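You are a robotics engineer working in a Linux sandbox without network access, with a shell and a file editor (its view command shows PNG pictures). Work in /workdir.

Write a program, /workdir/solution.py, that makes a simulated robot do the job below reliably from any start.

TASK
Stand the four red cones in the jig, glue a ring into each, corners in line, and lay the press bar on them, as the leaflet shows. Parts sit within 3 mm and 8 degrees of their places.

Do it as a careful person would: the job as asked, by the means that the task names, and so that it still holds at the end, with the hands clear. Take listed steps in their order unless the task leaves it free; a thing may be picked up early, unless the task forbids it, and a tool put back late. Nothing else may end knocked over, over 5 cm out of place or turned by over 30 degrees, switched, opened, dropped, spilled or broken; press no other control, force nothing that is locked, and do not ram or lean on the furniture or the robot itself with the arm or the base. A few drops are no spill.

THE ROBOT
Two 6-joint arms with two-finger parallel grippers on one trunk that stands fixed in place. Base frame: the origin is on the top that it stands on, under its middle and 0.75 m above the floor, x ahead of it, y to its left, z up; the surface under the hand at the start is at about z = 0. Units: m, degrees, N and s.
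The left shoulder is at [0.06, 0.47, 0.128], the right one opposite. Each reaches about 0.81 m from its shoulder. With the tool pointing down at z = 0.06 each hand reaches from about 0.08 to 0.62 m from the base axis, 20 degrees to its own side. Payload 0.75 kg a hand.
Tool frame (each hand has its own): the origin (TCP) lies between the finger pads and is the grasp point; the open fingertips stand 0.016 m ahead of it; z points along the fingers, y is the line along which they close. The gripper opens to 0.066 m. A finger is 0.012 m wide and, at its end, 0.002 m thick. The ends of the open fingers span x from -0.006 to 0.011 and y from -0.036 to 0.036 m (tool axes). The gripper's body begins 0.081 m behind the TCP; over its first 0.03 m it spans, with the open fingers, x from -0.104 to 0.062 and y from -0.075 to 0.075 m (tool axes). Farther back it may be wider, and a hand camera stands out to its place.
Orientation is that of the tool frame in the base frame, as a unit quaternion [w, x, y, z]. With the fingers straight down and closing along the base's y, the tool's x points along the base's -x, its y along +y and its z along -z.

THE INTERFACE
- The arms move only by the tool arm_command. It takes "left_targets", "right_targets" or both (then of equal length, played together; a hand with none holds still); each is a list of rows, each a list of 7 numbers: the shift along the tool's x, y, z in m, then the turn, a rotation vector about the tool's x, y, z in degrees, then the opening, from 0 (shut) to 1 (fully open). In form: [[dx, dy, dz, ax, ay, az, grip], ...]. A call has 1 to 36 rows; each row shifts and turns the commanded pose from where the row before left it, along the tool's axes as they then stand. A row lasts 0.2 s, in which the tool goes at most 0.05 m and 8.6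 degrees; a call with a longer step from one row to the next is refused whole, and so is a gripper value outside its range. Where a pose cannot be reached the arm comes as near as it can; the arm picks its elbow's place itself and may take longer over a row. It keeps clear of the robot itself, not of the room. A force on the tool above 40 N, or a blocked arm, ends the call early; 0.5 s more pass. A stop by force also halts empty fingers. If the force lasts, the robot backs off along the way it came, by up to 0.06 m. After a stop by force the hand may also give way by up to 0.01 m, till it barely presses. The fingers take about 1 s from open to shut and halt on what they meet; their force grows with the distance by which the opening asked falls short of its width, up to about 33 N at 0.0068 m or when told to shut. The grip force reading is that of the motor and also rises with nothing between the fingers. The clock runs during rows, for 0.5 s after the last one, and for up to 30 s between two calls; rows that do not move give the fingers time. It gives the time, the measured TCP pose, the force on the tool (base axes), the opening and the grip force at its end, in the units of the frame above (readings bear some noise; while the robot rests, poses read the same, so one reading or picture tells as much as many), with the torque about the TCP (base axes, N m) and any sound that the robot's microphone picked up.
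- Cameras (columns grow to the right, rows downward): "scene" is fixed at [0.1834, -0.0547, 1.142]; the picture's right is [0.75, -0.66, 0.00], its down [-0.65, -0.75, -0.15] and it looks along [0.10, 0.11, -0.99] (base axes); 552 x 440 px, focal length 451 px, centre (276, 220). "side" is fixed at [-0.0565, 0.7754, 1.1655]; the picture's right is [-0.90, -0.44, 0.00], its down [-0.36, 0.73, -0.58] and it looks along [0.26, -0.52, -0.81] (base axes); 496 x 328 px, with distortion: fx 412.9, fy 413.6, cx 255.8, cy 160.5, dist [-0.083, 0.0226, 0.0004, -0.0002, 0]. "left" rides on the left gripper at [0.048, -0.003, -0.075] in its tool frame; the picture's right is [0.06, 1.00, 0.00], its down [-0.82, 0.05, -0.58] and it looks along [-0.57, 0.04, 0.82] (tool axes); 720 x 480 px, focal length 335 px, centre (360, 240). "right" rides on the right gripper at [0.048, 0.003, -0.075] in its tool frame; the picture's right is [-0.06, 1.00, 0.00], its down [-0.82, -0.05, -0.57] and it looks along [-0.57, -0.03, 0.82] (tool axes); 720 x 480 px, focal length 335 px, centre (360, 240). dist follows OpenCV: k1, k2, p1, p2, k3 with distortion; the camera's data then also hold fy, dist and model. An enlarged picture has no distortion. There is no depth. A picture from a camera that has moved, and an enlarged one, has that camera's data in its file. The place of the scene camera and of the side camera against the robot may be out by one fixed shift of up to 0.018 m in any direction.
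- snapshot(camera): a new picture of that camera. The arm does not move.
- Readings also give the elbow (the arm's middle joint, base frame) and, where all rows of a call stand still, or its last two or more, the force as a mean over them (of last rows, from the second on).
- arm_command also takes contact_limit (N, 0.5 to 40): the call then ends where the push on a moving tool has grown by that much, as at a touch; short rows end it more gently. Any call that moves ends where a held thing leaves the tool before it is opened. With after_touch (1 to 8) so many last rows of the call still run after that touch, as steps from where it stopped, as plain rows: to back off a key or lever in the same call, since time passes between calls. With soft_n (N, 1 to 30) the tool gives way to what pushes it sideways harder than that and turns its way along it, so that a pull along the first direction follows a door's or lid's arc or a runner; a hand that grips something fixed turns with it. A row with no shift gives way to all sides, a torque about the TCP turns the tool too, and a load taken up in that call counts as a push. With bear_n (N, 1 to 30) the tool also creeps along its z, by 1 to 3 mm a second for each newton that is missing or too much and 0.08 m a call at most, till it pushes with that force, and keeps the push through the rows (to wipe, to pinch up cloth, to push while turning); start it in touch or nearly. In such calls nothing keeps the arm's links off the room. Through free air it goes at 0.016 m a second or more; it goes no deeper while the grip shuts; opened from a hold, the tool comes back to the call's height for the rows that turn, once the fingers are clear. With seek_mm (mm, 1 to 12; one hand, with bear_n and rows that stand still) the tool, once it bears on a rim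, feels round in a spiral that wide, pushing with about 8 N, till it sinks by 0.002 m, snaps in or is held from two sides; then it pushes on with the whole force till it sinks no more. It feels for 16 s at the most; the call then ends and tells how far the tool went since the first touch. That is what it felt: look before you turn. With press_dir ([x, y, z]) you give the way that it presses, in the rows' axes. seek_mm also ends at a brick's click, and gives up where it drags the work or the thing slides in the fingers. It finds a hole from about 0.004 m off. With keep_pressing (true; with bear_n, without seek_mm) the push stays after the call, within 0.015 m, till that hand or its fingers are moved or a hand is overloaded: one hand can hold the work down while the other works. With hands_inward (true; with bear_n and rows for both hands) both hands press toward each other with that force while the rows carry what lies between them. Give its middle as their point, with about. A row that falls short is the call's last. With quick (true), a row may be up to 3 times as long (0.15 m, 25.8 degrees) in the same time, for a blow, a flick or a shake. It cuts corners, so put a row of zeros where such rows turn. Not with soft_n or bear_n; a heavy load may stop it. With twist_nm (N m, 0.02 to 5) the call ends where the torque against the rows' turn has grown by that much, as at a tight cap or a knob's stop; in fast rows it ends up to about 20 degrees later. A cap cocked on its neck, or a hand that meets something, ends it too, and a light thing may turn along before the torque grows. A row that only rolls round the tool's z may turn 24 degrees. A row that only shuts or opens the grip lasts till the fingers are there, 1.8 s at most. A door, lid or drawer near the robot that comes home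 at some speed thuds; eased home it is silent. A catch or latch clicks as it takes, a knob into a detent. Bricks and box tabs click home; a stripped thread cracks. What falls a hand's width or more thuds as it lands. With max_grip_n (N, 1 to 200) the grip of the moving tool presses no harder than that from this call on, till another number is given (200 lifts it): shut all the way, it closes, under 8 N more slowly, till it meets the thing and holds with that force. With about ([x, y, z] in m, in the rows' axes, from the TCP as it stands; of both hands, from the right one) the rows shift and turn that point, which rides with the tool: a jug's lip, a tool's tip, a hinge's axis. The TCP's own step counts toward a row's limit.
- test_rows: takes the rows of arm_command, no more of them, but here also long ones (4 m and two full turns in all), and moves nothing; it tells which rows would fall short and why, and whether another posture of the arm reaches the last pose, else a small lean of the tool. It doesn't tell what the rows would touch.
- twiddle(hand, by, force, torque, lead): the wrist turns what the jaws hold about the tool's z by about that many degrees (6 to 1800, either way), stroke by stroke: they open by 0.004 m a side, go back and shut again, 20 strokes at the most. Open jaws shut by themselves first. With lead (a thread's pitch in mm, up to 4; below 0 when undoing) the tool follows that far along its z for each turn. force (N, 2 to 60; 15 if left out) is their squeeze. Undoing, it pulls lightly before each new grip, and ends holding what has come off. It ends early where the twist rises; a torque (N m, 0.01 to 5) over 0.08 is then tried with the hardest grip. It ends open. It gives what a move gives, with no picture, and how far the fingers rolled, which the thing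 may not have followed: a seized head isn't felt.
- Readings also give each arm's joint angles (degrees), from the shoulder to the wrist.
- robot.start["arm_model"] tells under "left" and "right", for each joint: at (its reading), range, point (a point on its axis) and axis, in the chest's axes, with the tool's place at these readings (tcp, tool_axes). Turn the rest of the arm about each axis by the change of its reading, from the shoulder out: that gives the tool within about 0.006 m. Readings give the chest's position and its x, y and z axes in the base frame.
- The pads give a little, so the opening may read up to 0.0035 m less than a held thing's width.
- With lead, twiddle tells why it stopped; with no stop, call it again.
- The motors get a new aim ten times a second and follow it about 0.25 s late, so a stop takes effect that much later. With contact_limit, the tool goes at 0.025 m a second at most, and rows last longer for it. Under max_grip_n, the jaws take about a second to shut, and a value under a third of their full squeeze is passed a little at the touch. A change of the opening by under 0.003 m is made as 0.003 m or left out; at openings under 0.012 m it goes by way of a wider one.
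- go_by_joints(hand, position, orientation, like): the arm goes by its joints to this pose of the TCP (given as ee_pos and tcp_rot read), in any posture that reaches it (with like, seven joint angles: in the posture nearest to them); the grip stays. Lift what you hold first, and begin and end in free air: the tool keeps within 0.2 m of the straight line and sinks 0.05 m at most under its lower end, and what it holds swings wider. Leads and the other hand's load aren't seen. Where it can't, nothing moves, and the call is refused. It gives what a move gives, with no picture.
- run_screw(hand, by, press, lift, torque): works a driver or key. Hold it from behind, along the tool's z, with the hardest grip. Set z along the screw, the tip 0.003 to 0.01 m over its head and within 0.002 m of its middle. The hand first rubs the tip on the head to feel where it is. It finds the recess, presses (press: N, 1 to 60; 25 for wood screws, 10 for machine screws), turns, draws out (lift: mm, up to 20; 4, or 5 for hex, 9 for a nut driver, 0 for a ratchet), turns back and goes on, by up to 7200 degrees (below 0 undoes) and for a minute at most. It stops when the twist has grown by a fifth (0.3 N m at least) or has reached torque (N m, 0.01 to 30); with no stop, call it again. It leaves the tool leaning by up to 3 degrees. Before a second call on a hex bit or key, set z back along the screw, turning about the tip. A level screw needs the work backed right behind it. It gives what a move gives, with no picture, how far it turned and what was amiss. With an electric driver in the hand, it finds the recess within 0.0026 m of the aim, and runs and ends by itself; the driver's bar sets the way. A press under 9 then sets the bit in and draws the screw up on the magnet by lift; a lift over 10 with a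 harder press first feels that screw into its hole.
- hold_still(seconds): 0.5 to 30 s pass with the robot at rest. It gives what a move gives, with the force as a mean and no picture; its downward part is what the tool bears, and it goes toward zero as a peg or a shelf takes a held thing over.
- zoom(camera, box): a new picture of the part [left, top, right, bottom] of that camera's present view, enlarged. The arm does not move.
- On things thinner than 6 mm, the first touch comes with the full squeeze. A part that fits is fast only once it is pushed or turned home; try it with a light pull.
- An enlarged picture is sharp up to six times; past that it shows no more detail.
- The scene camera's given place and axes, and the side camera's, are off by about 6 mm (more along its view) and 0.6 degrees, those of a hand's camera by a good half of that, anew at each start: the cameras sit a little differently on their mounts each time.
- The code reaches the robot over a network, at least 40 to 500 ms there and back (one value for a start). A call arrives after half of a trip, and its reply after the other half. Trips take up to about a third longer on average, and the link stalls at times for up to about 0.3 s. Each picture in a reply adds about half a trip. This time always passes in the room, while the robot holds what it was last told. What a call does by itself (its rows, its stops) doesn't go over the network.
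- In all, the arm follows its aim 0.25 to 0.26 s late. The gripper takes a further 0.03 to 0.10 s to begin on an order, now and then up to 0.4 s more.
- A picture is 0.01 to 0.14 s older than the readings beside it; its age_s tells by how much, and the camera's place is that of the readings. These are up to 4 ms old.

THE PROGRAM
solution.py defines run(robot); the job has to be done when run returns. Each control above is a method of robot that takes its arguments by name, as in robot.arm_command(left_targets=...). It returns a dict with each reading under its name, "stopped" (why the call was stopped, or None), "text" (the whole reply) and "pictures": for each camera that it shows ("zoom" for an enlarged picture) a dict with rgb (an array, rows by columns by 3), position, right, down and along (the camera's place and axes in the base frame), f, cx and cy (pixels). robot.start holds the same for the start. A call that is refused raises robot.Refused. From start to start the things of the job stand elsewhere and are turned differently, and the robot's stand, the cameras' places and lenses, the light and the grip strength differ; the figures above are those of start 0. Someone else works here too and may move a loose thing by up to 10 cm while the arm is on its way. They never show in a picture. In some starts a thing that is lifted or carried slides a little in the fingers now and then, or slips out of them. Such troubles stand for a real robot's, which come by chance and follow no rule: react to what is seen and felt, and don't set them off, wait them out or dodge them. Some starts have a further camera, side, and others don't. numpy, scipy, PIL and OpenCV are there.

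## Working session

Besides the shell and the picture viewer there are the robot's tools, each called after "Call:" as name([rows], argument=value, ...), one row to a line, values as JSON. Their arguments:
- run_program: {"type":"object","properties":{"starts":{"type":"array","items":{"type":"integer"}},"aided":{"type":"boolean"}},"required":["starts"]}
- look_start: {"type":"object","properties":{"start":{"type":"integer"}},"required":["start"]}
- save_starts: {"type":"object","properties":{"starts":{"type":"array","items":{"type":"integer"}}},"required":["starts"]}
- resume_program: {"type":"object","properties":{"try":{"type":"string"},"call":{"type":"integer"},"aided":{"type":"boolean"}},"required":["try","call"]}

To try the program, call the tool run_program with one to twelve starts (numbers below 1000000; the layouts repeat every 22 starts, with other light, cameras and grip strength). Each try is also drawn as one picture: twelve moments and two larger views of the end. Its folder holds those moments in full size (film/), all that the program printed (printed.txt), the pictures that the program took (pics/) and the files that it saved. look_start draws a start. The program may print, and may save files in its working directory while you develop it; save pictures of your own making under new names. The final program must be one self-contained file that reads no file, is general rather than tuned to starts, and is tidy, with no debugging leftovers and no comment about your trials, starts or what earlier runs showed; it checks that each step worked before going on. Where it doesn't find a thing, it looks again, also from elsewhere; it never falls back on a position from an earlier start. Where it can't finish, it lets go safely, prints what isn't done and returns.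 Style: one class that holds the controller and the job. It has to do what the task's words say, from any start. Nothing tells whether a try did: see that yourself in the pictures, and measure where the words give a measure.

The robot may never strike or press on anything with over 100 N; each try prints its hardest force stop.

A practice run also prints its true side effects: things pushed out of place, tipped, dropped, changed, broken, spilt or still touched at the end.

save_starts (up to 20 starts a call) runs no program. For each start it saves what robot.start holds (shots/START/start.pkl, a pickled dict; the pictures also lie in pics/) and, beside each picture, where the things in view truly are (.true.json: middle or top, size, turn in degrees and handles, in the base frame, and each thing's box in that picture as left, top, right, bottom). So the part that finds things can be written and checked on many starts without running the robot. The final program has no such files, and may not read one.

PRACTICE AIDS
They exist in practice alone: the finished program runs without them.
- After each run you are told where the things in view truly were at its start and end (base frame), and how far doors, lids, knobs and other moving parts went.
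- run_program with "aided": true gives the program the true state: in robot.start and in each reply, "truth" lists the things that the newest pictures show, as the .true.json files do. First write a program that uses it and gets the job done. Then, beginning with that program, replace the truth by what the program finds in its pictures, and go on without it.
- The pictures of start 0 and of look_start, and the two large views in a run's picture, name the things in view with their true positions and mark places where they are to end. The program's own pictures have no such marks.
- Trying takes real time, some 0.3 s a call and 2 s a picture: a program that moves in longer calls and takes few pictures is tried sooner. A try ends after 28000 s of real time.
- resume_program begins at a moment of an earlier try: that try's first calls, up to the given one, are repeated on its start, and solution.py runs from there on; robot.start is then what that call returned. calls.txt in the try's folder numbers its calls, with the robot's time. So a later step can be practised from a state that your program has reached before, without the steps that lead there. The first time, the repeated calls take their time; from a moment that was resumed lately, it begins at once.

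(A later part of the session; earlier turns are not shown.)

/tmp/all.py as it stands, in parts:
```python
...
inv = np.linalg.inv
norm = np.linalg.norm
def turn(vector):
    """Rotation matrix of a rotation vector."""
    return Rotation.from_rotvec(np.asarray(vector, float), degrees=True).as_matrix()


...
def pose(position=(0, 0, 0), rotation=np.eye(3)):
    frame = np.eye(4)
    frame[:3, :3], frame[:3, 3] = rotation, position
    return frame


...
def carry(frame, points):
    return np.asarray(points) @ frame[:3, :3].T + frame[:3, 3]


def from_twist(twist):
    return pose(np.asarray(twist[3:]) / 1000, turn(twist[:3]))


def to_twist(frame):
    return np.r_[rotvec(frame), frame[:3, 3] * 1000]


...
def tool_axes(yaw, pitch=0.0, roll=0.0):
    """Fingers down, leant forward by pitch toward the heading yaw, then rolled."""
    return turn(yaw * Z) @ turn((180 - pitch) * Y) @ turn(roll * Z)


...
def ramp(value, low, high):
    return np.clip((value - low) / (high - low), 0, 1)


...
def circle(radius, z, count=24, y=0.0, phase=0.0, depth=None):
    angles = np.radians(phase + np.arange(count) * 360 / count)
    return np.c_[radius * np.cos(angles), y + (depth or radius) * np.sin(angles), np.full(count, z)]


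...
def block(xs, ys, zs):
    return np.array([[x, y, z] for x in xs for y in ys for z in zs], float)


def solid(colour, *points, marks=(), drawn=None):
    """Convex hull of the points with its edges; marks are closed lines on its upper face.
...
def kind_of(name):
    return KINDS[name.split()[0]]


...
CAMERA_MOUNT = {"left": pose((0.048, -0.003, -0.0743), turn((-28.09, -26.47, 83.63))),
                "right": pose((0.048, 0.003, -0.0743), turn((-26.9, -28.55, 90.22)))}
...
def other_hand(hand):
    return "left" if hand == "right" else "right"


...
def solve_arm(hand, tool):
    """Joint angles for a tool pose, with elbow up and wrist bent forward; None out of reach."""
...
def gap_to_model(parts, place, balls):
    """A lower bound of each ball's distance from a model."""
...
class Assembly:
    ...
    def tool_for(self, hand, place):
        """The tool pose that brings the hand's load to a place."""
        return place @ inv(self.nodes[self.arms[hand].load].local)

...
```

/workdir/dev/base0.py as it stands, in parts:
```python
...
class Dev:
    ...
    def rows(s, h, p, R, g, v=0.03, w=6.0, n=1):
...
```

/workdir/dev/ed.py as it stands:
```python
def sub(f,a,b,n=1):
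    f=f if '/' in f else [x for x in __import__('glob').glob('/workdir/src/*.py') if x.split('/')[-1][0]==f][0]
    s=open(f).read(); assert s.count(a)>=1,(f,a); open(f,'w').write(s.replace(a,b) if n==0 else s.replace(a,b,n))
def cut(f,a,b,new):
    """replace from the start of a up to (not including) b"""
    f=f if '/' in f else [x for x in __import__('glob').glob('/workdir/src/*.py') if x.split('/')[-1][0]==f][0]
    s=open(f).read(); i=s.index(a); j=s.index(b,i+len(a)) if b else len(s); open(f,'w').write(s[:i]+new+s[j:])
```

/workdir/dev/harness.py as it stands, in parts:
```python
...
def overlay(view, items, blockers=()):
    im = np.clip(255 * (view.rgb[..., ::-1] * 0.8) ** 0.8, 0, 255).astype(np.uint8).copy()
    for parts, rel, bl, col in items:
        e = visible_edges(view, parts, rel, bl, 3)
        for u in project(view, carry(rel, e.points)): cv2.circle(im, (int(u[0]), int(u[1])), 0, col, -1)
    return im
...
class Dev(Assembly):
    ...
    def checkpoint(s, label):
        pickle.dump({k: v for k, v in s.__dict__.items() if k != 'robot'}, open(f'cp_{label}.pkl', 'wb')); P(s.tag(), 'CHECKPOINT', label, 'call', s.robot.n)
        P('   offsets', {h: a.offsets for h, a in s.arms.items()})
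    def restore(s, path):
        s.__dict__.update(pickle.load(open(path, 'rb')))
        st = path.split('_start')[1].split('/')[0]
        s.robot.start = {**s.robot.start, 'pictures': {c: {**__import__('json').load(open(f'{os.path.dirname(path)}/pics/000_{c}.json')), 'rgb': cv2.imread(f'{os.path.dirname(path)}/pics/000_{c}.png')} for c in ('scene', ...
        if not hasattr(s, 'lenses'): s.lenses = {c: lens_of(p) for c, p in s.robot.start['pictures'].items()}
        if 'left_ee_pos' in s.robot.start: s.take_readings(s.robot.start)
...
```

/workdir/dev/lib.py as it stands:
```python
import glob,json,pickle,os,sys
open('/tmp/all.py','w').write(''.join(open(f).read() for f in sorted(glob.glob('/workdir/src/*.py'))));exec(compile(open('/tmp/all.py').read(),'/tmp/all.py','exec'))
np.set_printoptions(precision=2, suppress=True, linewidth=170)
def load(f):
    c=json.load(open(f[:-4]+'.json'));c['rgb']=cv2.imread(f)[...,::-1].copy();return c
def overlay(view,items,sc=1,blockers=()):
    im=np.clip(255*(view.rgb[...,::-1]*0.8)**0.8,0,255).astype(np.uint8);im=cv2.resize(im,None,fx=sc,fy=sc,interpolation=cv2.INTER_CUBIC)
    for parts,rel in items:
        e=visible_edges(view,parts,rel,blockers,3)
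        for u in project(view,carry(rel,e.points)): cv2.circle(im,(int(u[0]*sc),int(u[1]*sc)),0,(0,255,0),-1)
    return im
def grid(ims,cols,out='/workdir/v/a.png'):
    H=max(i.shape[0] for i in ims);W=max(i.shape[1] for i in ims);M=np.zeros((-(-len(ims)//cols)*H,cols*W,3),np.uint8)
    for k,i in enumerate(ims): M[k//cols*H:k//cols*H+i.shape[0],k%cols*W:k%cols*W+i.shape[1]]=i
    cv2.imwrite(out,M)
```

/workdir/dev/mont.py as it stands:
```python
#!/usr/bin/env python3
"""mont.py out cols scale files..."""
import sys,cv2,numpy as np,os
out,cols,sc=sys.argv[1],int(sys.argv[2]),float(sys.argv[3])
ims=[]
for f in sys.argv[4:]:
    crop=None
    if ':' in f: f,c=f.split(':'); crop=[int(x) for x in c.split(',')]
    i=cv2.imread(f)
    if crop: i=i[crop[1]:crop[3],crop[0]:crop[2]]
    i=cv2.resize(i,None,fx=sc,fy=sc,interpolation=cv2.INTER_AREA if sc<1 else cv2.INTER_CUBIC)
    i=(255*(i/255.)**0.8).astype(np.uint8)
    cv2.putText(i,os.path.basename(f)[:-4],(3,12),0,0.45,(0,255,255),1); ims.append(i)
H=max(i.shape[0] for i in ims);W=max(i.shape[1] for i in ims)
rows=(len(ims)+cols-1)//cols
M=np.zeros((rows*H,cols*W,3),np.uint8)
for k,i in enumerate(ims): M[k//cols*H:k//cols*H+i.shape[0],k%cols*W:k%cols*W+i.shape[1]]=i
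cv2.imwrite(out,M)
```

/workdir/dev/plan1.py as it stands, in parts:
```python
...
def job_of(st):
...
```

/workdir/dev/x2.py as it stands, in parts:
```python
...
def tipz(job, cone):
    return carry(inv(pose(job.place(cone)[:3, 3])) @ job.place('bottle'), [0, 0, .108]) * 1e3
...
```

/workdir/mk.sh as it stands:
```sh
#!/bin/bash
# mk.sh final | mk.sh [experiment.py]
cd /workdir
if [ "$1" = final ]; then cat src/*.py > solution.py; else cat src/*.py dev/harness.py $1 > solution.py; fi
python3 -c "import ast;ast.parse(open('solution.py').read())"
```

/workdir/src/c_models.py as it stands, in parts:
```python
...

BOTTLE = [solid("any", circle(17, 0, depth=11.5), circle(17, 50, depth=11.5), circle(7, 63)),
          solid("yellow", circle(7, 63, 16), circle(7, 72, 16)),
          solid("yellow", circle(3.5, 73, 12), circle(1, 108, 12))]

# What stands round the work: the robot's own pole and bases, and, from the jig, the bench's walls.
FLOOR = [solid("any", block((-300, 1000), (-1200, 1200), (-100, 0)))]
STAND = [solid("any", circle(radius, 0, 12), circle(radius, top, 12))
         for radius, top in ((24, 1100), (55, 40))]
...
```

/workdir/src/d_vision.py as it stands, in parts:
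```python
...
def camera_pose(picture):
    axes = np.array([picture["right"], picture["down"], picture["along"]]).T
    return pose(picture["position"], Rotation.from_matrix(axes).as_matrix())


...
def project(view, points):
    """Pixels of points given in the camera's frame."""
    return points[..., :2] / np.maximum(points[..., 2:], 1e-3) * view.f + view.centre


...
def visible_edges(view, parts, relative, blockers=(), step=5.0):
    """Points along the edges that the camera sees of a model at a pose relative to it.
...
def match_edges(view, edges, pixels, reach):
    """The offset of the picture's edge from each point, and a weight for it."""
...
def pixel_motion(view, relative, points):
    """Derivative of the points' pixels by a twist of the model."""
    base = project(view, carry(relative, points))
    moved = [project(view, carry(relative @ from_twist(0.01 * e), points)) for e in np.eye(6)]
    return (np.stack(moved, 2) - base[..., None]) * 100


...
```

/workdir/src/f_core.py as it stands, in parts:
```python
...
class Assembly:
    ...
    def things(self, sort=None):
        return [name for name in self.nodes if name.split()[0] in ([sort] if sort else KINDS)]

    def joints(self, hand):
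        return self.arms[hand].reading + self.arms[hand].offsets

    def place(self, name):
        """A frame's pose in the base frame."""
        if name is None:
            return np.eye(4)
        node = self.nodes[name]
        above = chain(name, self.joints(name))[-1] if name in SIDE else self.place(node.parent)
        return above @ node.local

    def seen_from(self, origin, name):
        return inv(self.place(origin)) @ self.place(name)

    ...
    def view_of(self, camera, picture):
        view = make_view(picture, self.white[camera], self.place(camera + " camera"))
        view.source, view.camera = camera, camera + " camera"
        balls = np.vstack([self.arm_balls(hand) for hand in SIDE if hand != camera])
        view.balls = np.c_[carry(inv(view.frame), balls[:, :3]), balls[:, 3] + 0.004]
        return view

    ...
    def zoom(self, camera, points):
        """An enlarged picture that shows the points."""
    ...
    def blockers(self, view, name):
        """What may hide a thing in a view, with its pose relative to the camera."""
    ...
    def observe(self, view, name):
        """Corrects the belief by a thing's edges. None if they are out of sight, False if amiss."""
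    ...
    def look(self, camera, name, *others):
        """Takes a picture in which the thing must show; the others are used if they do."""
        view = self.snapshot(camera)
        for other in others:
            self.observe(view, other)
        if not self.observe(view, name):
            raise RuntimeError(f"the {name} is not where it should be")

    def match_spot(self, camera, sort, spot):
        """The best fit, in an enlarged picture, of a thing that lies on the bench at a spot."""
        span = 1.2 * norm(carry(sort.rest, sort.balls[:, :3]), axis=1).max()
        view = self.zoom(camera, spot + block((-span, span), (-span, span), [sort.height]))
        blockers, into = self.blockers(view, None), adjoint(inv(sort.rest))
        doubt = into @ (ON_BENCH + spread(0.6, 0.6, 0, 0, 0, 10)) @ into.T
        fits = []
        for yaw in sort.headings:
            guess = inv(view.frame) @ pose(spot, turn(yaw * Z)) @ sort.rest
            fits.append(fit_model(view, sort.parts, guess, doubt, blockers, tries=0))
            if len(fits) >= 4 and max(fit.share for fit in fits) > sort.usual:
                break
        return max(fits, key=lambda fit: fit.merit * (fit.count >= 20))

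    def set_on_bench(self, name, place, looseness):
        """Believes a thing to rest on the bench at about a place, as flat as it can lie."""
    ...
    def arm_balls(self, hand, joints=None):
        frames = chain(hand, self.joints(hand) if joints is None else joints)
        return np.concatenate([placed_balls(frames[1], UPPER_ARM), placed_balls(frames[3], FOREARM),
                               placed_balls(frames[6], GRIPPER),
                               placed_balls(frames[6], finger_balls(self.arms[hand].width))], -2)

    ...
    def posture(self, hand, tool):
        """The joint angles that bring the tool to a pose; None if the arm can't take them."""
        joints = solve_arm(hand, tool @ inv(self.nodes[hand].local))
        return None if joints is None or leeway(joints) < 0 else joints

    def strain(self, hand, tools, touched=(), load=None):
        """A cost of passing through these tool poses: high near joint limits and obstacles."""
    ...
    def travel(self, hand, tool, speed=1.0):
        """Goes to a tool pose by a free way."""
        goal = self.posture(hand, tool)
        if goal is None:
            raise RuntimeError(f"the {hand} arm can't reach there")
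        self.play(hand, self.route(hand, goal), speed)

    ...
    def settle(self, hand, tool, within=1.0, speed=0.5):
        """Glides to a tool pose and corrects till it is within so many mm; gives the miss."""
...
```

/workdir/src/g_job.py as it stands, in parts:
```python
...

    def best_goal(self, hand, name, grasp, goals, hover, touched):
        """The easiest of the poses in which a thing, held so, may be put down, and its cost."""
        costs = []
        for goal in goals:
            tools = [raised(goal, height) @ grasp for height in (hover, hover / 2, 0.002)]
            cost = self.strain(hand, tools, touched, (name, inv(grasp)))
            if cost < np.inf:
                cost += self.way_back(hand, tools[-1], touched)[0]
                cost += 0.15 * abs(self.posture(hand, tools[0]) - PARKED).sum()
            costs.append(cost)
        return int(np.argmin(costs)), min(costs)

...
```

```bash
cd /workdir && cut -c1-210 runs/015_start4/log.txt | grep -v -e creep -e "fit right jig" -e "fit right cone" | head -90; dev/mont.py v/a.png 4 0.5 runs/015_start4/z*.jpg; ls runs/015_start4/*.jpg | xargs -n1 basename | tr '\n' ' '
```

```text
[0 223s] == pick ['right', 'bottle', 8]
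[0 223s]  route 75 gap 27 cpu 0.0
   TEXT ["right joints allow a turn about the tool's z of: [300.0, -40.0]"]
[1 228s] r q [ -16.   32.  102.   59.   91. -136.] dq [ -16.1   53.7   20.    58.9  -21.9 -136.2] e [ 0.53  0.73 -0.31 -0.04  0.02  1.57] flip [ 0  1  1  1 -1  0] mm [ 0.   3.3 -3.8] w 65.9
[2 228s]  fit right bottle sh 0.81 n 116 odd 70 d [ 0.1  0.1 45.6 -1.   5.   0.6] local  truth err [-7.09  0.07  0.2 ] yaw -122.0 tilt 0
[2 228s]  route 30 gap 30 cpu 0.0
   TEXT ["right joints allow a turn about the tool's z of: [310.0, -40.0]"]
[3 233s] r q [ -12.   -1.  144.   90.   51. -137.] dq [  3.9 -31.7  42.1  31.9 -39.4  -0.8] e [-0.03 -0.55  0.33 -0.72 -0.17 -0.47] flip [ 1 -1  0  0  0  0] mm [-2.8  0.1 -0. ] w 65.9
[4 233s]  fit right bottle sh 0.83 n 118 odd 3 d [-0.3  0.   1.  -0.6 -3.5 -0.1] local  truth err [-6.65 -1.87  0.17] yaw -122.0 tilt 0
   TEXT ["right joints allow a turn about the tool's z of: [310.0, -30.0]"]
[5 236s] r q [  -6.    8.  141.   99.   48. -143.] dq [ 6.8  8.1 -4.2  8.9 -3.1 -5.2] e [ 0.01  0.31  0.66  0.8  -0.16 -0.71] flip [ 0  1 -1  0  0  0] mm [-2.6 -0.4 -4.1] w 65.9
[6 238s] r q [  -5.    7.  140.   98.   48. -141.] dq [ 0.  -0.4 -0.6 -0.8  0.2  0.8] e [ 0.17 -0.03 -0.2  -0.55 -0.19  0.98] flip [ 0 -1  0 -1  1  1] mm [-0.1  0.8 -0.2] w 65.9
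[7 238s]  fit right bottle sh 0.77 n 140 odd 1 d [-0.1 -0.1  0.1 -1.3 -0.1  0.1] local  truth err [-7.17 -2.04  0.18] yaw -122.0 tilt 0
   TEXT ["right joints allow a turn about the tool's z of: [320.0, -30.0]"]
[8 240s] r q [  -1.   13.  137.  105.   46. -146.] dq [ 4.5  5.1 -2.5  7.2 -1.6 -5. ] e [-0.1  -0.03 -0.17 -0.4  -0.16  0.42] flip [ 0  1  0  1 -1 -1] mm [ 0.6 -0.8  0.1] w 65.9
[9 240s]  fit right bottle sh 0.69 n 144 odd 2 d [ 0.1  0.  -0.7 -1.  -0.4  0.1] local  truth err [-7.34 -2.1   0.18] yaw -122.0 tilt 0
[10 246s] grip right 0 {'max_grip_n': 8} 0.021 7.4
   TEXT ["right joints allow a turn about the tool's z of: [310.0, -40.0]"]
[11 248s] r q [  -1.    7.  136.   99.   45. -138.] dq [ 0.  -5.7 -0.8 -6.3 -1.3  9. ] e [ 0.05 -0.13  0.37  0.4   0.08 -0.38] flip [ 0 -1  0 -1  0  1] mm [-1.5  0.4 -0.2] w 20.6
[12 248s]  fit right bottle sh 0.71 n 132 odd 20 d [-1.  -1.9  0.6  0.9 -1.2 -6.5] local [   0.3 -122.    -0.8   46.9   -0.6   27.6] truth err [-7.35 -2.92  1.21] yaw -121.0 tilt 2
[12 248s] CHECKPOINT bottle call 12
   offsets {'left': array([ 0.48, -0.04, -0.46, -2.32,  1.26, -4.21]), 'right': array([-0.38, -0.18,  0.31, -0.69,  2.19, -3.07])}
dab (np.float64(53.563605107771636), 35, 180, 0)
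[12 248s]  route 122 gap 21 cpu 0.2
   TEXT ["right joints allow a turn about the tool's z of: [260.0, -80.0]"]
   TEXT ["right joints allow a turn about the tool's z of: [220.0, -120.0]"]
[14 263s] r q [ 87.  20. 110. -89.  87. -50.] dq [  87.7   13.1  -26.7 -188.2   41.3   87.4] e [-0.27  0.43  0.53 -0.02  0.48 -0.05] flip [0 1 1 0 0 0] mm [ 1.8 -3.8 -4. ] w 20.6
[15 263s]  fit right bottle sh 0.76 n 142 odd 4 d [ 0.1 -0.4  0.7 -0.4 -0.1 -0.6] local [  -0.4 -122.4   -0.3   47.7   -0.7   27.5] truth err [-4.78 -2.91  1.81] yaw 173.0 tilt 144
[15 263s]  route 40 gap 21 cpu 0.0
   TEXT ["left joints allow a turn about the tool's z of: [120.0, -230.0]"]
[16 270s] l q [-64.  46.  29.   1. 106.  51.] dq [-63.5  66.8 -51.3   0.7  -6.9  51.5] e [-1.06  0.76 -1.27  1.03  1.07 -0.88] flip [-1  0  0  0 -1  0] mm [-6.1 -2.6 -0.7] w 65.9
[17 270s]  fit left  jig sh 0.91 n 121 odd 1 d [ 0.2 -0.  -0.1 -0.5  1.4 -0.8] local  
[17 270s]  fit left  bottle sh 0.78 n 42 odd 1 d [ 0.   0.1  0.  -0.9  1.4 -0.5] local [  -0.5 -122.4   -0.3   47.7   -0.7   27.5] truth err [-5.15 -3.6   2.46] yaw 172.0 tilt 144
[17 270s]  fit left  cone 2 sh 0.91 n 82 odd 2 d [ 0.2  0.1  0.2  0.7  0.2 -1.5] local [   0.1    0.  -119.9    0.   -50.1  116.3] truth err [-5.95 -4.29 -0.2 ] yaw -30.0 tilt 0
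[17 270s] CHECKPOINT hover call 17
   offsets {'left': array([ 0.49, -0.1 , -0.4 , -2.32,  1.23, -4.21]), 'right': array([-0.36, -0.27,  0.35, -0.7 ,  2.2 , -3.06])}
   TEXT ["right joints allow a turn about the tool's z of: [210.0, -130.0]"]
[18 272s] r q [ 87.  23. 111. -90.  86. -46.] dq [ 0.2  2.3  0.7 -1.1 -0.6  4.5] e [-0.16  0.17 -0.54  0.04  0.19 -0.38] flip [0 0 0 0 0 0] mm [1.2 0.9 1.3] w 20.6
[19 274s] r q [ 87.  23. 111. -90.  86. -46.] dq [ 0.2 -0.2  0.5 -0.  -0.2  0.4] e [-0.19  0.21 -0.09  0.09 -0.29 -0.15] flip [ 0 -1  0  0  0  0] mm [ 1.3  0.2 -2. ] w 20.6
[20 275s] r q [ 87.  23. 111. -90.  86. -46.] dq [ 0.2 -0.2  0.1 -0.1  0.3  0.1] e [-0.19  0.    0.09  0.04 -0.12 -0.09] flip [0 0 0 0 1 0] mm [ 1.3 -0.9 -0.7] w 20.6
[21 276s] r q [ 87.  22. 112. -90.  86. -46.] dq [ 0.2 -0.  -0.1 -0.   0.1  0.1] e [-0.21 -0.26  0.37 -0.27 -0.19  0.04] flip [ 0  0 -1  0  0  0] mm [ 1.3 -1.3  0.5] w 20.6
[22 277s] r q [ 87.  23. 111. -90.  86. -45.] dq [ 0.2  0.3 -0.4  0.3  0.2 -0. ] e [ 0.12 -0.   -0.04 -0.04  0.27  0.37] flip [0 1 0 1 0 0] mm [-0.8  0.   0.9] w 20.6
[23 277s]  fit right bottle sh 0.81 n 153 odd 1 d [-0.1  0.   0.2  0.1 -0.1 -0.1] local [  -0.6 -122.4   -0.3   47.8   -0.7   27.7] truth err [-4.89 -3.34  4.43] yaw 175.0 tilt 145
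TIP 0.012 [-29.58   0.31   8.77] [0.4, -4.2, 1.1]
[27 282s] r q [ 87.  23. 111. -90.  86. -45.] dq [-0.1  1.   0.3 -0.1 -0.3  1.1] e [ 0.07 -0.11 -0.44  0.14  0.01 -0.38] flip [-1  0  1 -1 -1  0] mm [-0.4  1.5  2.2] w 20.6
[28 283s] r q [ 87.  23. 112. -90.  86. -44.] dq [-0.1  0.1  0.4 -0.1 -0.   0.4] e [-0.13 -0.12  0.   -0.06 -0.14  0.22] flip [0 0 0 0 0 0] mm [ 0.9 -0.1  0.6] w 20.6
[29 283s]  fit right bottle sh 0.78 n 148 odd 0 d [-0.  -0.  -0.2  0.1 -0.  -0. ] local [  -0.4 -122.4   -0.5   47.8   -0.8   27.8] truth err [-5.21 -3.47  4.11] yaw 175.0 tilt 144
TIP 0.004 [-28.14   0.16   0.61] [0.5, 0.5, 3.4]
[33 288s] r q [ 87.  24. 112. -91.  87. -44.] dq [ 0.1  0.7 -0.   0.1  0.3  0.3] e [-0.22 -0.09  0.09 -0.43  0.73 -0.26] flip [1 0 0 1 1 0] mm [ 1.5 -2.   3.2] w 20.6
[34 288s]  fit right bottle sh 0.73 n 155 odd 41 d [ 1.6 -4.7 -3.1  1.6  1.  -0.3] local [   4.  -127.    -0.7   47.2    0.2   29.2] truth err [-8.29 -3.18  4.65] yaw 174.0 tilt 143
TIP 0 [-33.28  -0.74   2.39] [3.6, -2.7, 6.3]
[38 295s] r q [ 86.  28. 110. -93.  90. -44.] dq [-0.2  3.8 -1.4 -1.9  3.9 -0.2] e [-0.62 -0.17 -0.15  0.01 -0.36 -0.08] flip [-1  0 -1 -1  0 -1] mm [ 4.3 -1.1  0.7] w 20.3
[39 295s]  fit right bottle sh 0.58 n 130 odd 14 d [-0.  -1.8  1.8  0.8  0.  -0.2] local [   2.  -128.9    0.2   46.8    0.2   30. ] truth err [-7.31 -3.29  2.95] yaw 171.0 tilt 137
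TIP -0.003 [-26.8   -0.63  -4.49] [3.0, -4.0, 3.9]
[43 301s] r q [ 86.  29. 111. -95.  92. -41.] dq [ 0.4  1.   1.4 -2.3  0.8  3.2] e [-0.48  0.07 -0.23 -0.29  0.44  0.27] flip [1 0 1 0 0 1] mm [ 3.1 -1.2  2.1] w 20.5
[44 301s]  fit right bottle sh 0.61 n 139 odd 45 d [-0.7 -9.6  4.1  4.  -0.7 -2.4] local [  -3.  -138.5    1.6   46.2   -0.5   34.6] truth err [-10.26  -2.     6.09] yaw 173.0 tilt 137
TIP -0.006 [-34.77  -0.44   2.94] [5.8, 1.7, 7.4]
   TEXT ["right joints allow a turn about the tool's z of: [200.0, -140.0]"]
[48 309s] r q [  86.   31.  114. -103.   96.  -35.] dq [-1.   1.5  2.  -8.5  5.2  5.8] e [ 1.14  0.37  0.45  0.78 -0.88 -0.24] flip [-1  0  0  0  0  0] mm [-6.9  2.8 -8.1] w 20.2
[49 310s] r q [  85.   30.  114. -104.   97.  -35.] dq [-1.1 -0.4 -0.4 -0.8  0.9  0.2] e [ 0.15  0.06  0.42 -0.29  0.12  0.1 ] flip [ 0 -1 -1  0  0  0] mm [-1.4 -0.3 -1. ] w 20.2
[50 311s] r q [  85.   30.  113. -104.   97.  -35.] dq [-0.1 -0.1 -0.4  0.3 -0.1 -0.1] e [ 0.09  0.01  0.03 -0.08  0.21  0.15] flip [ 0  0  0  1 -1 -1] mm [-0.8 -0.   0.6] w 20.2
[51 311s]  fit right bottle sh 0.70 n 153 odd 9 d [ 0.5  1.4 -0.8  1.2  0.3 -1.6] local [  -1.8 -137.1    1.7   46.4   -0.1   36.6] truth err [-8.84 -3.11  4.03] yaw 180.0 tilt 145
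TIP 0.015 [-25.53   0.64  10.62] [0.2, -0.8, -2.4]
[54 311s] END cpu 10.930204442
o002_right.jpg o004_right.jpg o007_right.jpg o009_right.jpg o012_right.jpg o015_right.jpg o017_left.jpg o023_right.jpg o029_right.jpg o034_right.jpg o039_right.jpg o044_right.jpg o051_right.jpg z025_left.jpg z026_right.jpg z031_left.jpg z032_right.jpg z036_left.jpg z037_right.jpg z041_left.jpg z042_right.jpg z046_left.jpg z047_right.jpg z053_left.jpg z054_right.jpg 
```

View /workdir/v/a.png

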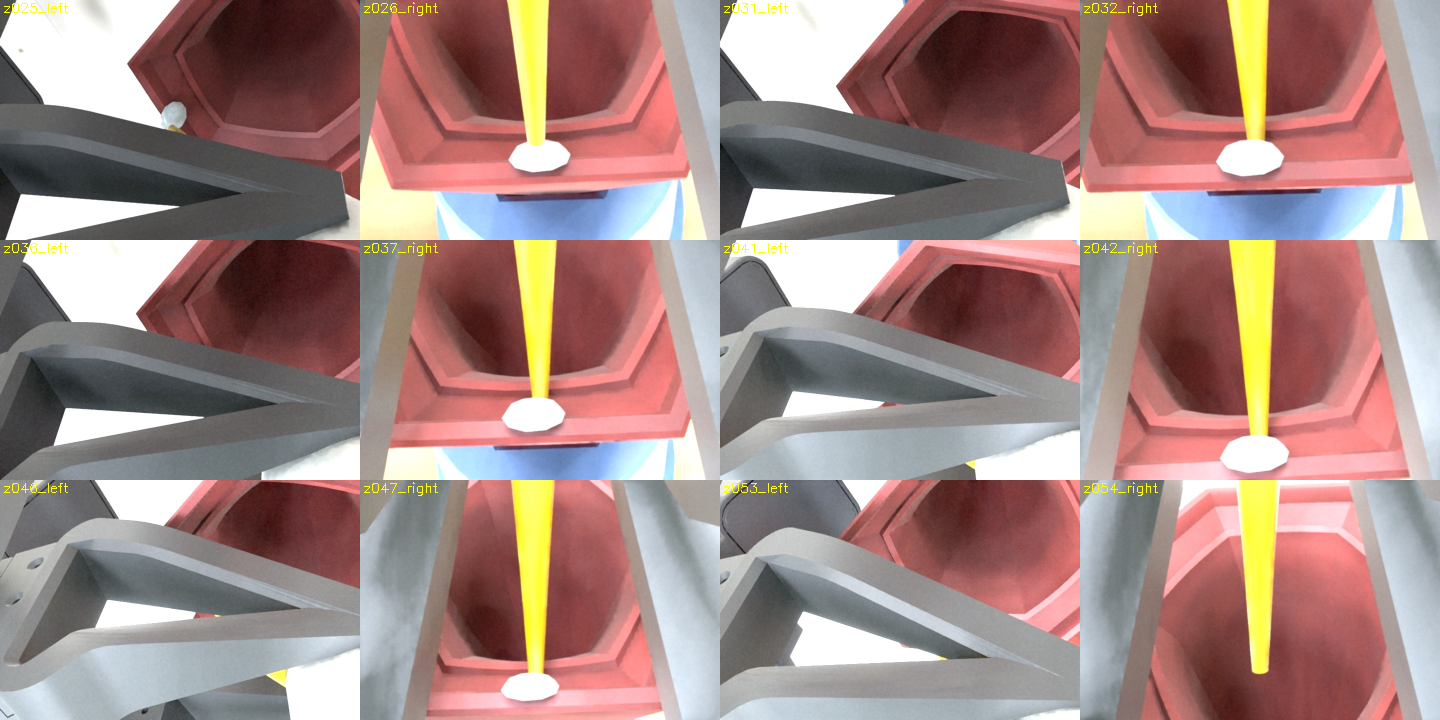

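```bash
cd /workdir && dev/mont.py v/a.png 4 1.0 runs/015_start4/o0{02,07,09,12,23,29}_right.jpg:180,0,540,480 runs/015_start4/o017_left.jpg:180,0,540,480 runs/015_start4/o051_right.jpg:180,0,540,480; ls runs/015_start4/pics/*.png | xargs -n1 basename | tr '\n' ' '
```

```text
142_right.png 144_right.png 147_right.png 150_right.png 153_right.png 157_right.png 159_left.png 166_right.png 168_zoom.png 169_zoom.png 172_right.png 174_zoom.png 175_zoom.png 178_right.png 180_zoom.png 181_zoom.png 183_right.png 185_zoom.png 186_zoom.png 188_right.png 191_zoom.png 192_zoom.png 196_right.png 198_zoom.png 199_zoom.png 
```

View /workdir/v/a.png

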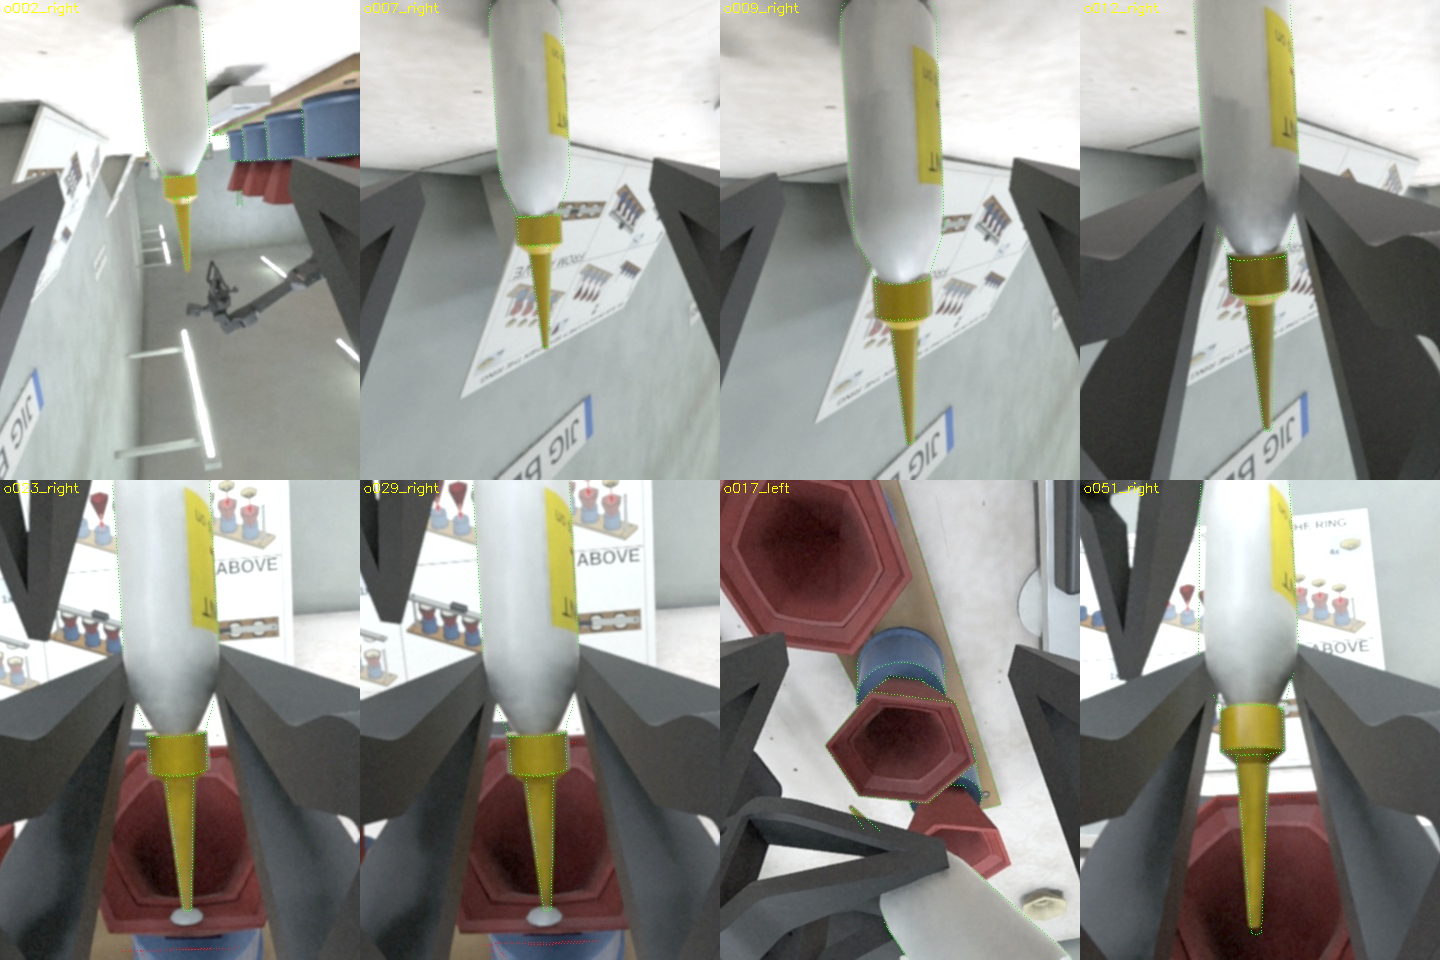

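```bash
cd /workdir && cat > dev/shape.py <<'E'
exec(open('/workdir/dev/plan1.py').read().split("if __name__")[0])
from scipy.spatial import cKDTree
def shape_fit(model,P,free,views,rounds=(3,3,2,2,2,2),anchor=None):
    """views: list of Record(view, rel, blockers(list of (parts, pose)))"""
    P=dict(P)
    for reach in rounds:
        parts=model(P);alt=[model({**P,k:P[k]+.3}) for k in free];rows=[];rs=[];sh=[]
        for j,w in enumerate(views):
            e=visible_edges(w.view,parts,w.rel,w.blockers,3);px=project(w.view,carry(w.rel,e.points))
            off,wt=match_edges(w.view,e,px,reach);Jm=np.zeros((len(off),len(free)+6*len(views)))
            Jm[:,len(free)+6*j:][:,:6]=np.einsum('ni,nik->nk',e.normals,pixel_motion(w.view,w.rel,e.points))
            for i,a in enumerate(alt):
                e2=visible_edges(w.view,a,w.rel,w.blockers,1);p2=project(w.view,carry(w.rel,e2.points))
                d,k=cKDTree(np.c_[p2,e2.normals*10]).query(np.c_[px,e.normals*10])
                Jm[:,i]=np.where(d<3,((p2[k]-px)*e.normals).sum(1),0)/.3
            ww=np.sqrt(wt/(1+(off/(reach/2.5))**2)**2);rows.append(Jm*ww[:,None]);rs.append(off*ww);sh.append(((abs(off)<1.3)&(wt>.12)).mean())
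        Jm=np.vstack(rows);r=np.concatenate(rs);H=Jm.T@Jm+.15*np.eye(Jm.shape[1]);x=np.linalg.solve(H,Jm.T@r)
        for i,k in enumerate(free): P[k]+=x[i]
        for j,w in enumerate(views): w.rel=w.rel@from_twist(x[len(free)+6*j:][:6])
    sd=np.sqrt(np.diag(inv(H)))
    print({k:f'{P[k]:.2f}±{sd[i]:.2f}' for i,k in enumerate(free)});print(np.round(sh,2))
    return P
def view_at(J,f,hand):
    p=load(f);J.arms[hand].reading=solve_arm(hand,camera_pose(p)@inv(CAMERA_MOUNT[hand]));return J.view_of(hand,p)
E
cat > dev/fitbottle.py <<'E'
exec(open('/workdir/dev/shape.py').read())
def model(P):
    P=Record(**P)
    return [solid("any",circle(P.a0,0,depth=P.b0),circle(P.a,P.z0,depth=P.b),circle(P.a,P.z1,depth=P.b),circle(P.a2,P.z2,depth=P.b2),circle(P.r3,P.z3)),
            solid("yellow",circle(P.rc,P.z3,16),circle(P.rc,P.z4,16),circle(P.rn,P.z5,16)),solid("yellow",circle(P.rn,P.z5,12),circle(P.rt,108,12))]
P=dict(a0=16,b0=10.5,z0=2,a=17,b=11.5,z1=50,a2=13,b2=9.5,z2=57,r3=6,z3=63,rc=7,z4=72,rn=3.4,z5=75,rt=1)
J=job_of(4);J.__dict__.update(pickle.load(open('runs/013_start4/cp_cones.pkl','rb')));V=[]
for n in (142,144,147,150):
    v=view_at(J,f'runs/015_start4/pics/{n}_right.png','right')
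    if n==142: J.set_on_bench('bottle',pose(J.place('bottle')[:3,3],turn(-122*Z)),3)
    J.observe(v,'bottle');V.append(Record(view=v,rel=J.seen_from(v.camera,'bottle'),blockers=J.blockers(v,'bottle')))
J.__dict__.update(pickle.load(open('runs/015_start4/cp_bottle.pkl','rb')))
for n in (153,157,166,172):
    v=view_at(J,f'runs/015_start4/pics/{n}_right.png','right')
    J.observe(v,'bottle');V.append(Record(view=v,rel=J.seen_from(v.camera,'bottle'),blockers=J.blockers(v,'bottle')))
r0=[w.rel for w in V]
P=shape_fit(model,P,'a b z1 a2 b2 r3 z3 rc z4 rn z5 rt'.split(),V,(4,3,3,3,2,2,2,2,2,2))
for a,w in zip(r0,V): print(to_twist(inv(a)@w.rel), (carry(w.rel,[0,0,.108])-carry(a,[0,0,.108]))*1e3)
grid([overlay(w.view,[(model(P),w.rel)],2,w.blockers)[:,520:900] for w in V[0:8:2]],4)
E
python3 dev/fitbottle.py; grep -e "fit right cone" -e "fit right jig" runs/015_start4/log.txt | cut -c1-120
```

```text
{'a': '17.90±0.50', 'b': '11.49±0.06', 'z1': '49.97±0.30', 'a2': '12.19±1.95', 'b2': '8.14±1.95', 'r3': '6.79±0.12', 'z3': '62.94±0.23', 'rc': '7.33±0.04', 'z4': '71.94±0.22', 'rn': '3.41±0.04', 'z5': '75.42±0.20', 'rt': '0.56±0.04'}
[0.85 0.87 0.85 0.75 0.73 0.84 0.85 0.77]
[-0.13  0.27  3.    0.52  0.43  0.04] [ 0.14  0.3  -1.19]
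[-0.01 -1.03  0.64 -0.43  0.23 -0.21] [-0.04 -0.42  2.37]
[ 0.06  0.16 -1.42  0.48  0.16  0.24] [-0.1   0.3  -0.75]
[ 0.    0.28 -2.46  1.13  0.34  0.02] [-0.47  0.18 -1.6 ]
[ 0.2  -0.56  0.84  0.36  0.06 -0.34] [-0.36 -0.29 -0.7 ]
[-0.08 -1.69  8.11  2.2   0.05 -0.02] [-0.07 -0.02 -0.99]
[ 0.05 -0.92  4.61  1.5   0.04  0.04] [-0.13  0.04 -0.23]
[ 0.03 -0.74  4.13  1.19  0.03  0.01] [-0.08  0.02 -0.2 ]
[2 228s]  fit right jig sh 0.78 n 140 odd 0 d [ 0.1 -0.1 -0.2  2.4  0.7  0.1] local  
[4 233s]  fit right jig sh 0.62 n 74 odd 1 d [-0.3 -0.1 -0.   0.  -0.7 -2.9] local  
[34 288s]  fit right cone 2 sh 0.58 n 22 odd 2 d [ 0.2  0.2 -0.2 -0.8  0.5  1.1] local [   0.2   -0.  -119.9    0.   -50
```

View /workdir/v/a.png

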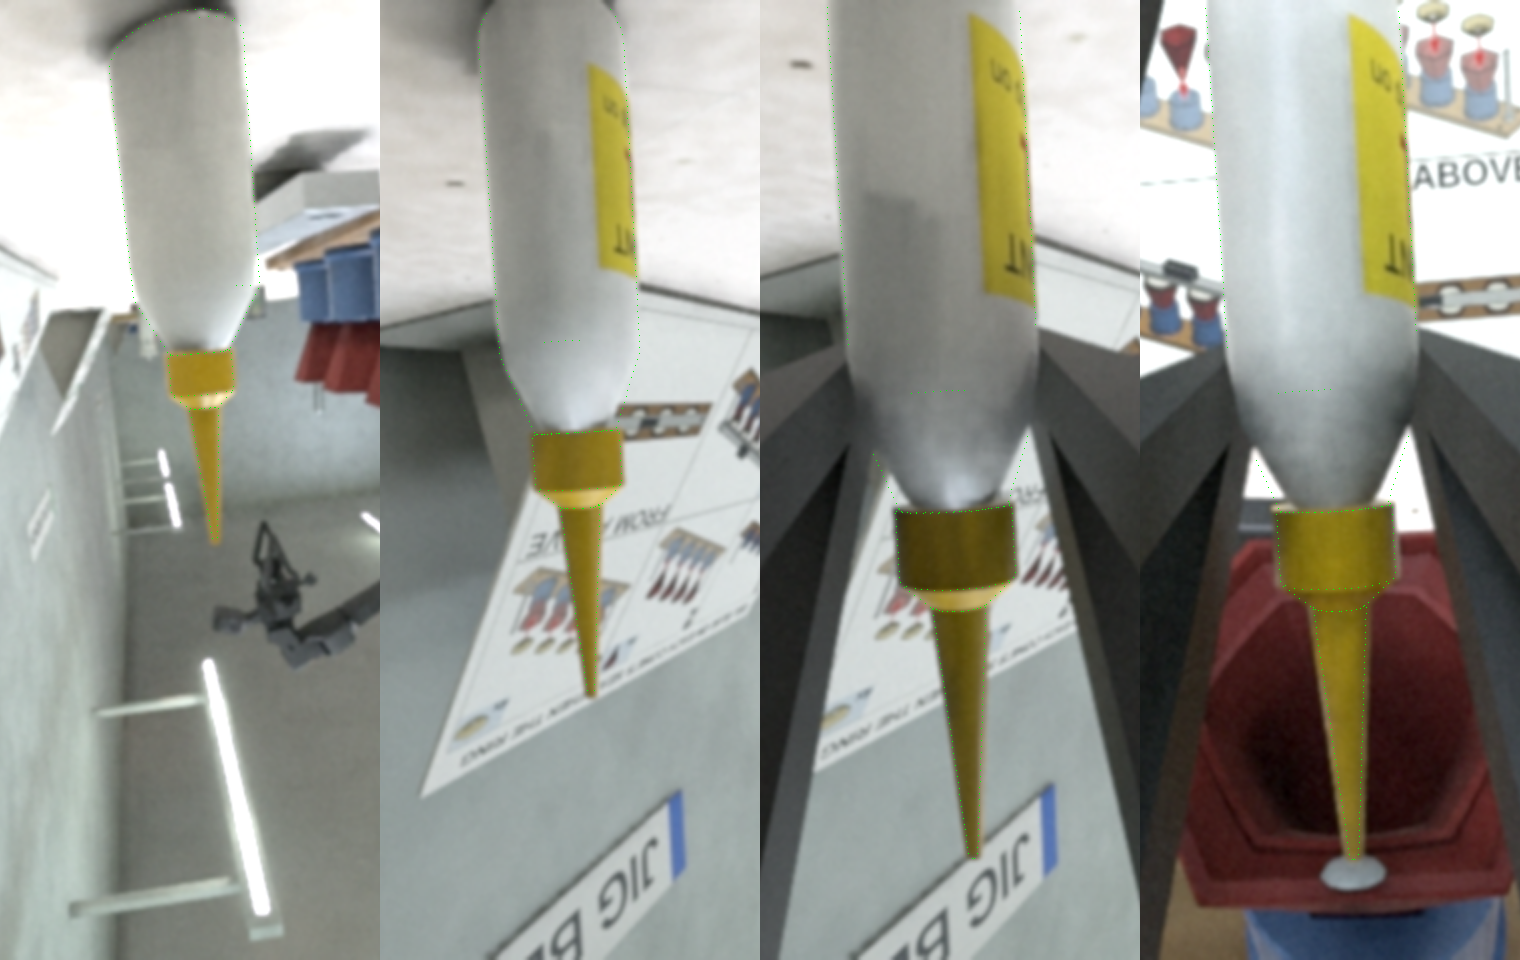

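```bash
cd /workdir && sed -n '108,126p' runs/015_start4/calls.txt; python3 - <<'E'
exec(open('/workdir/dev/ed.py').read())
cut('c','''          solid("yellow", circle(7, 63, 16)''','''

# What stands''','''          solid("yellow", circle(7.4, 63, 16), circle(7.4, 72, 16), circle(3.4, 75.4, 16)),
          solid("yellow", circle(3.4, 75.4, 12), circle(0.7, 108, 12))]
NOZZLE = pose((0, 0, 0.108))
''')
sub('c','circle(17, 50, depth=11.5), circle(7, 63)),','circle(17, 50, depth=11.5), circle(6.8, 63),\n                drawn=lambda e: e[:, 2].max() < 1 or np.ptp(e[:, 2]) > 1),')
sub('g','''    def best_goal(self''','''    def watch(self, hand, target, slants):
        """Takes the hand to where its camera has a free view of a point, looking down at a slant."""
        sight = turn(-16 * Y) @ Z
        views = []
        for yaw, slant, roll, distance in itertools.product(range(0, 360, 20), slants, (0, 180), (0.15, 0.2)):
            axes = tool_axes(yaw, slant + (16 if roll else -16), roll)
            eye = target - distance * axes @ sight
            tool = pose(eye - axes @ CAMERA_MOUNT[hand][:3, 3], axes)
            cost = self.strain(hand, [tool])
            if cost < np.inf:
                ray = np.c_[np.linspace(eye, target - 0.025 * axes @ sight, 40), np.zeros(40)]
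                other = self.arm_balls(other_hand(hand))
                gaps = [(norm(ray[:, None, :3] - other[:, :3], axis=2) - other[:, 3]).min()]
                gaps += [gap_to_model(kind_of(name).parts, self.place(name), ray).min()
                         for name in self.things()]
                cost += 400 * ramp(-min(gaps), -0.008, 0) + 600 * distance
                views.append((cost + 0.15 * abs(self.posture(hand, tool) - self.joints(hand)).sum(), tool))
        if not views:
            raise RuntimeError(f"the {hand} hand finds no place to look from")
        self.travel(hand, min(views, key=lambda view: view[0])[1])

    def best_goal(self''')
sub('f','''    def match_spot(self''','''    def look_closely(self, camera, point, span, *names):
        """Uses what an enlarged picture round a point shows of the things; gives that picture."""
        view = self.zoom(camera, point + block(*[(-span, span)] * 2, [0]))
        view.seen = [name for name in names if self.observe(view, name)]
        return view

    def match_spot(self''')
E
cat > dev/x3.py <<'E'
exec(open('/workdir/dev/x2.py').read().split('def main')[0])
def main(job):
    job.restore('/workdir/runs/015_start4/cp_bottle.pkl')
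    cone = 'cone 2'
    tilt, az, sp = 35, 180, 0
    def at(h, face, u):
        return job.tool_for('right', pose(job.place(cone)[:3, 3] + turn(face * Z) @ [u, 0, h], tool_axes(az, tilt, sp)) @ inv(NOZZLE))
    job.travel('right', at(.03, 0, 0), .7)
    job.look('right', 'bottle', 'jig', cone)
    job.watch('left', job.place(cone)[:3, 3] + [-.01, 0, .005], (60, 70))
    job.look('left', cone, 'jig', 'bottle')
    def see():
        job.look('right', 'bottle')
        for cam in ('left', 'right'):
            v = job.look_closely(cam, job.place(cone)[:3, 3] + [0, 0, .005], .036, cone, 'bottle')
        P('TIP', job.robot.n, tipz(job, cone))
    see()
    job.checkpoint('hover')
    for face, u in ((180, .027), (240, .027)):
        for h in (.016, .010, .007, .004, .001, -.002, .016):
            job.settle('right', at(h, face, u), 3 if h > .012 else 10)
            see()
E
./mk.sh dev/x3.py
```

```text
108 211.1 s arm_command
109 213.2 s arm_command
110 213.7 s snapshot
111 222.6 s arm_command
112 228.3 s arm_command
113 228.7 s snapshot
114 232.7 s arm_command
115 233.2 s snapshot
116 236.5 s arm_command
117 237.6 s arm_command
118 238.1 s snapshot
119 240.3 s arm_command
120 240.8 s snapshot
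121 245.9 s arm_command
122 247.9 s arm_command
123 248.3 s snapshot
124 257.4 s arm_command
125 263.4 s arm_command
126 263.8 s snapshot
```

Call:
resume_program(try="015_start4", call=123, aided=true)

```text
start 4: the program ran to its end; ended at 347 s after 64 calls; force stops 0; side effects: gel glue is still touched; picture: runs/016_start4/film.png
truly, at the start (base frame, m): red cone middle [0.27, 0.284, 0.018], turned 95.0 degrees; cream ring middle [0.13, -0.001, 0.008], turned -94.0 degrees; red cone middle [0.27, 0.396, 0.018], turned 86.0 degrees; cream ring middle [0.151, -0.349, 0.008], turned 12.0 degrees; red cone middle [0.4, 0.286, 0.018], turned 84.0 degrees; cream ring middle [0.25, -0.361, 0.008], turned 41.0 degrees; red cone middle [0.4, 0.394, 0.018], turned 93.0 degrees; cream ring middle [0.337, -0.492, 0.008], turned 22.0 degrees; press bar middle [0.412, -0.024, 0.024], turned -96.0 degrees; gel glue bottle middle [0.447, -0.332, 0.054], turned -122.0 degrees
truly, at the end (base frame, m): red cone middle [0.283, 0.12, 0.067], turned 90.0 degrees; cream ring middle [0.13, -0.001, 0.008], turned -94.0 degrees; red cone middle [0.283, 0.02, 0.067], turned 91.0 degrees; cream ring middle [0.151, -0.349, 0.008], turned 12.0 degrees; red cone middle [0.283, -0.08, 0.068], turned -30.0 degrees; cream ring middle [0.25, -0.361, 0.008], turned 41.0 degrees; red cone middle [0.283, -0.18, 0.067], turned 31.0 degrees; cream ring middle [0.337, -0.492, 0.008], turned 22.0 degrees; press bar middle [0.412, -0.024, 0.024], turned -96.0 degrees; gel glue bottle middle [0.297, -0.112, 0.174], turned 179.0 degrees; leaflet middle [0.628, 0.013, 0.133], turned -89.0 degrees
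```

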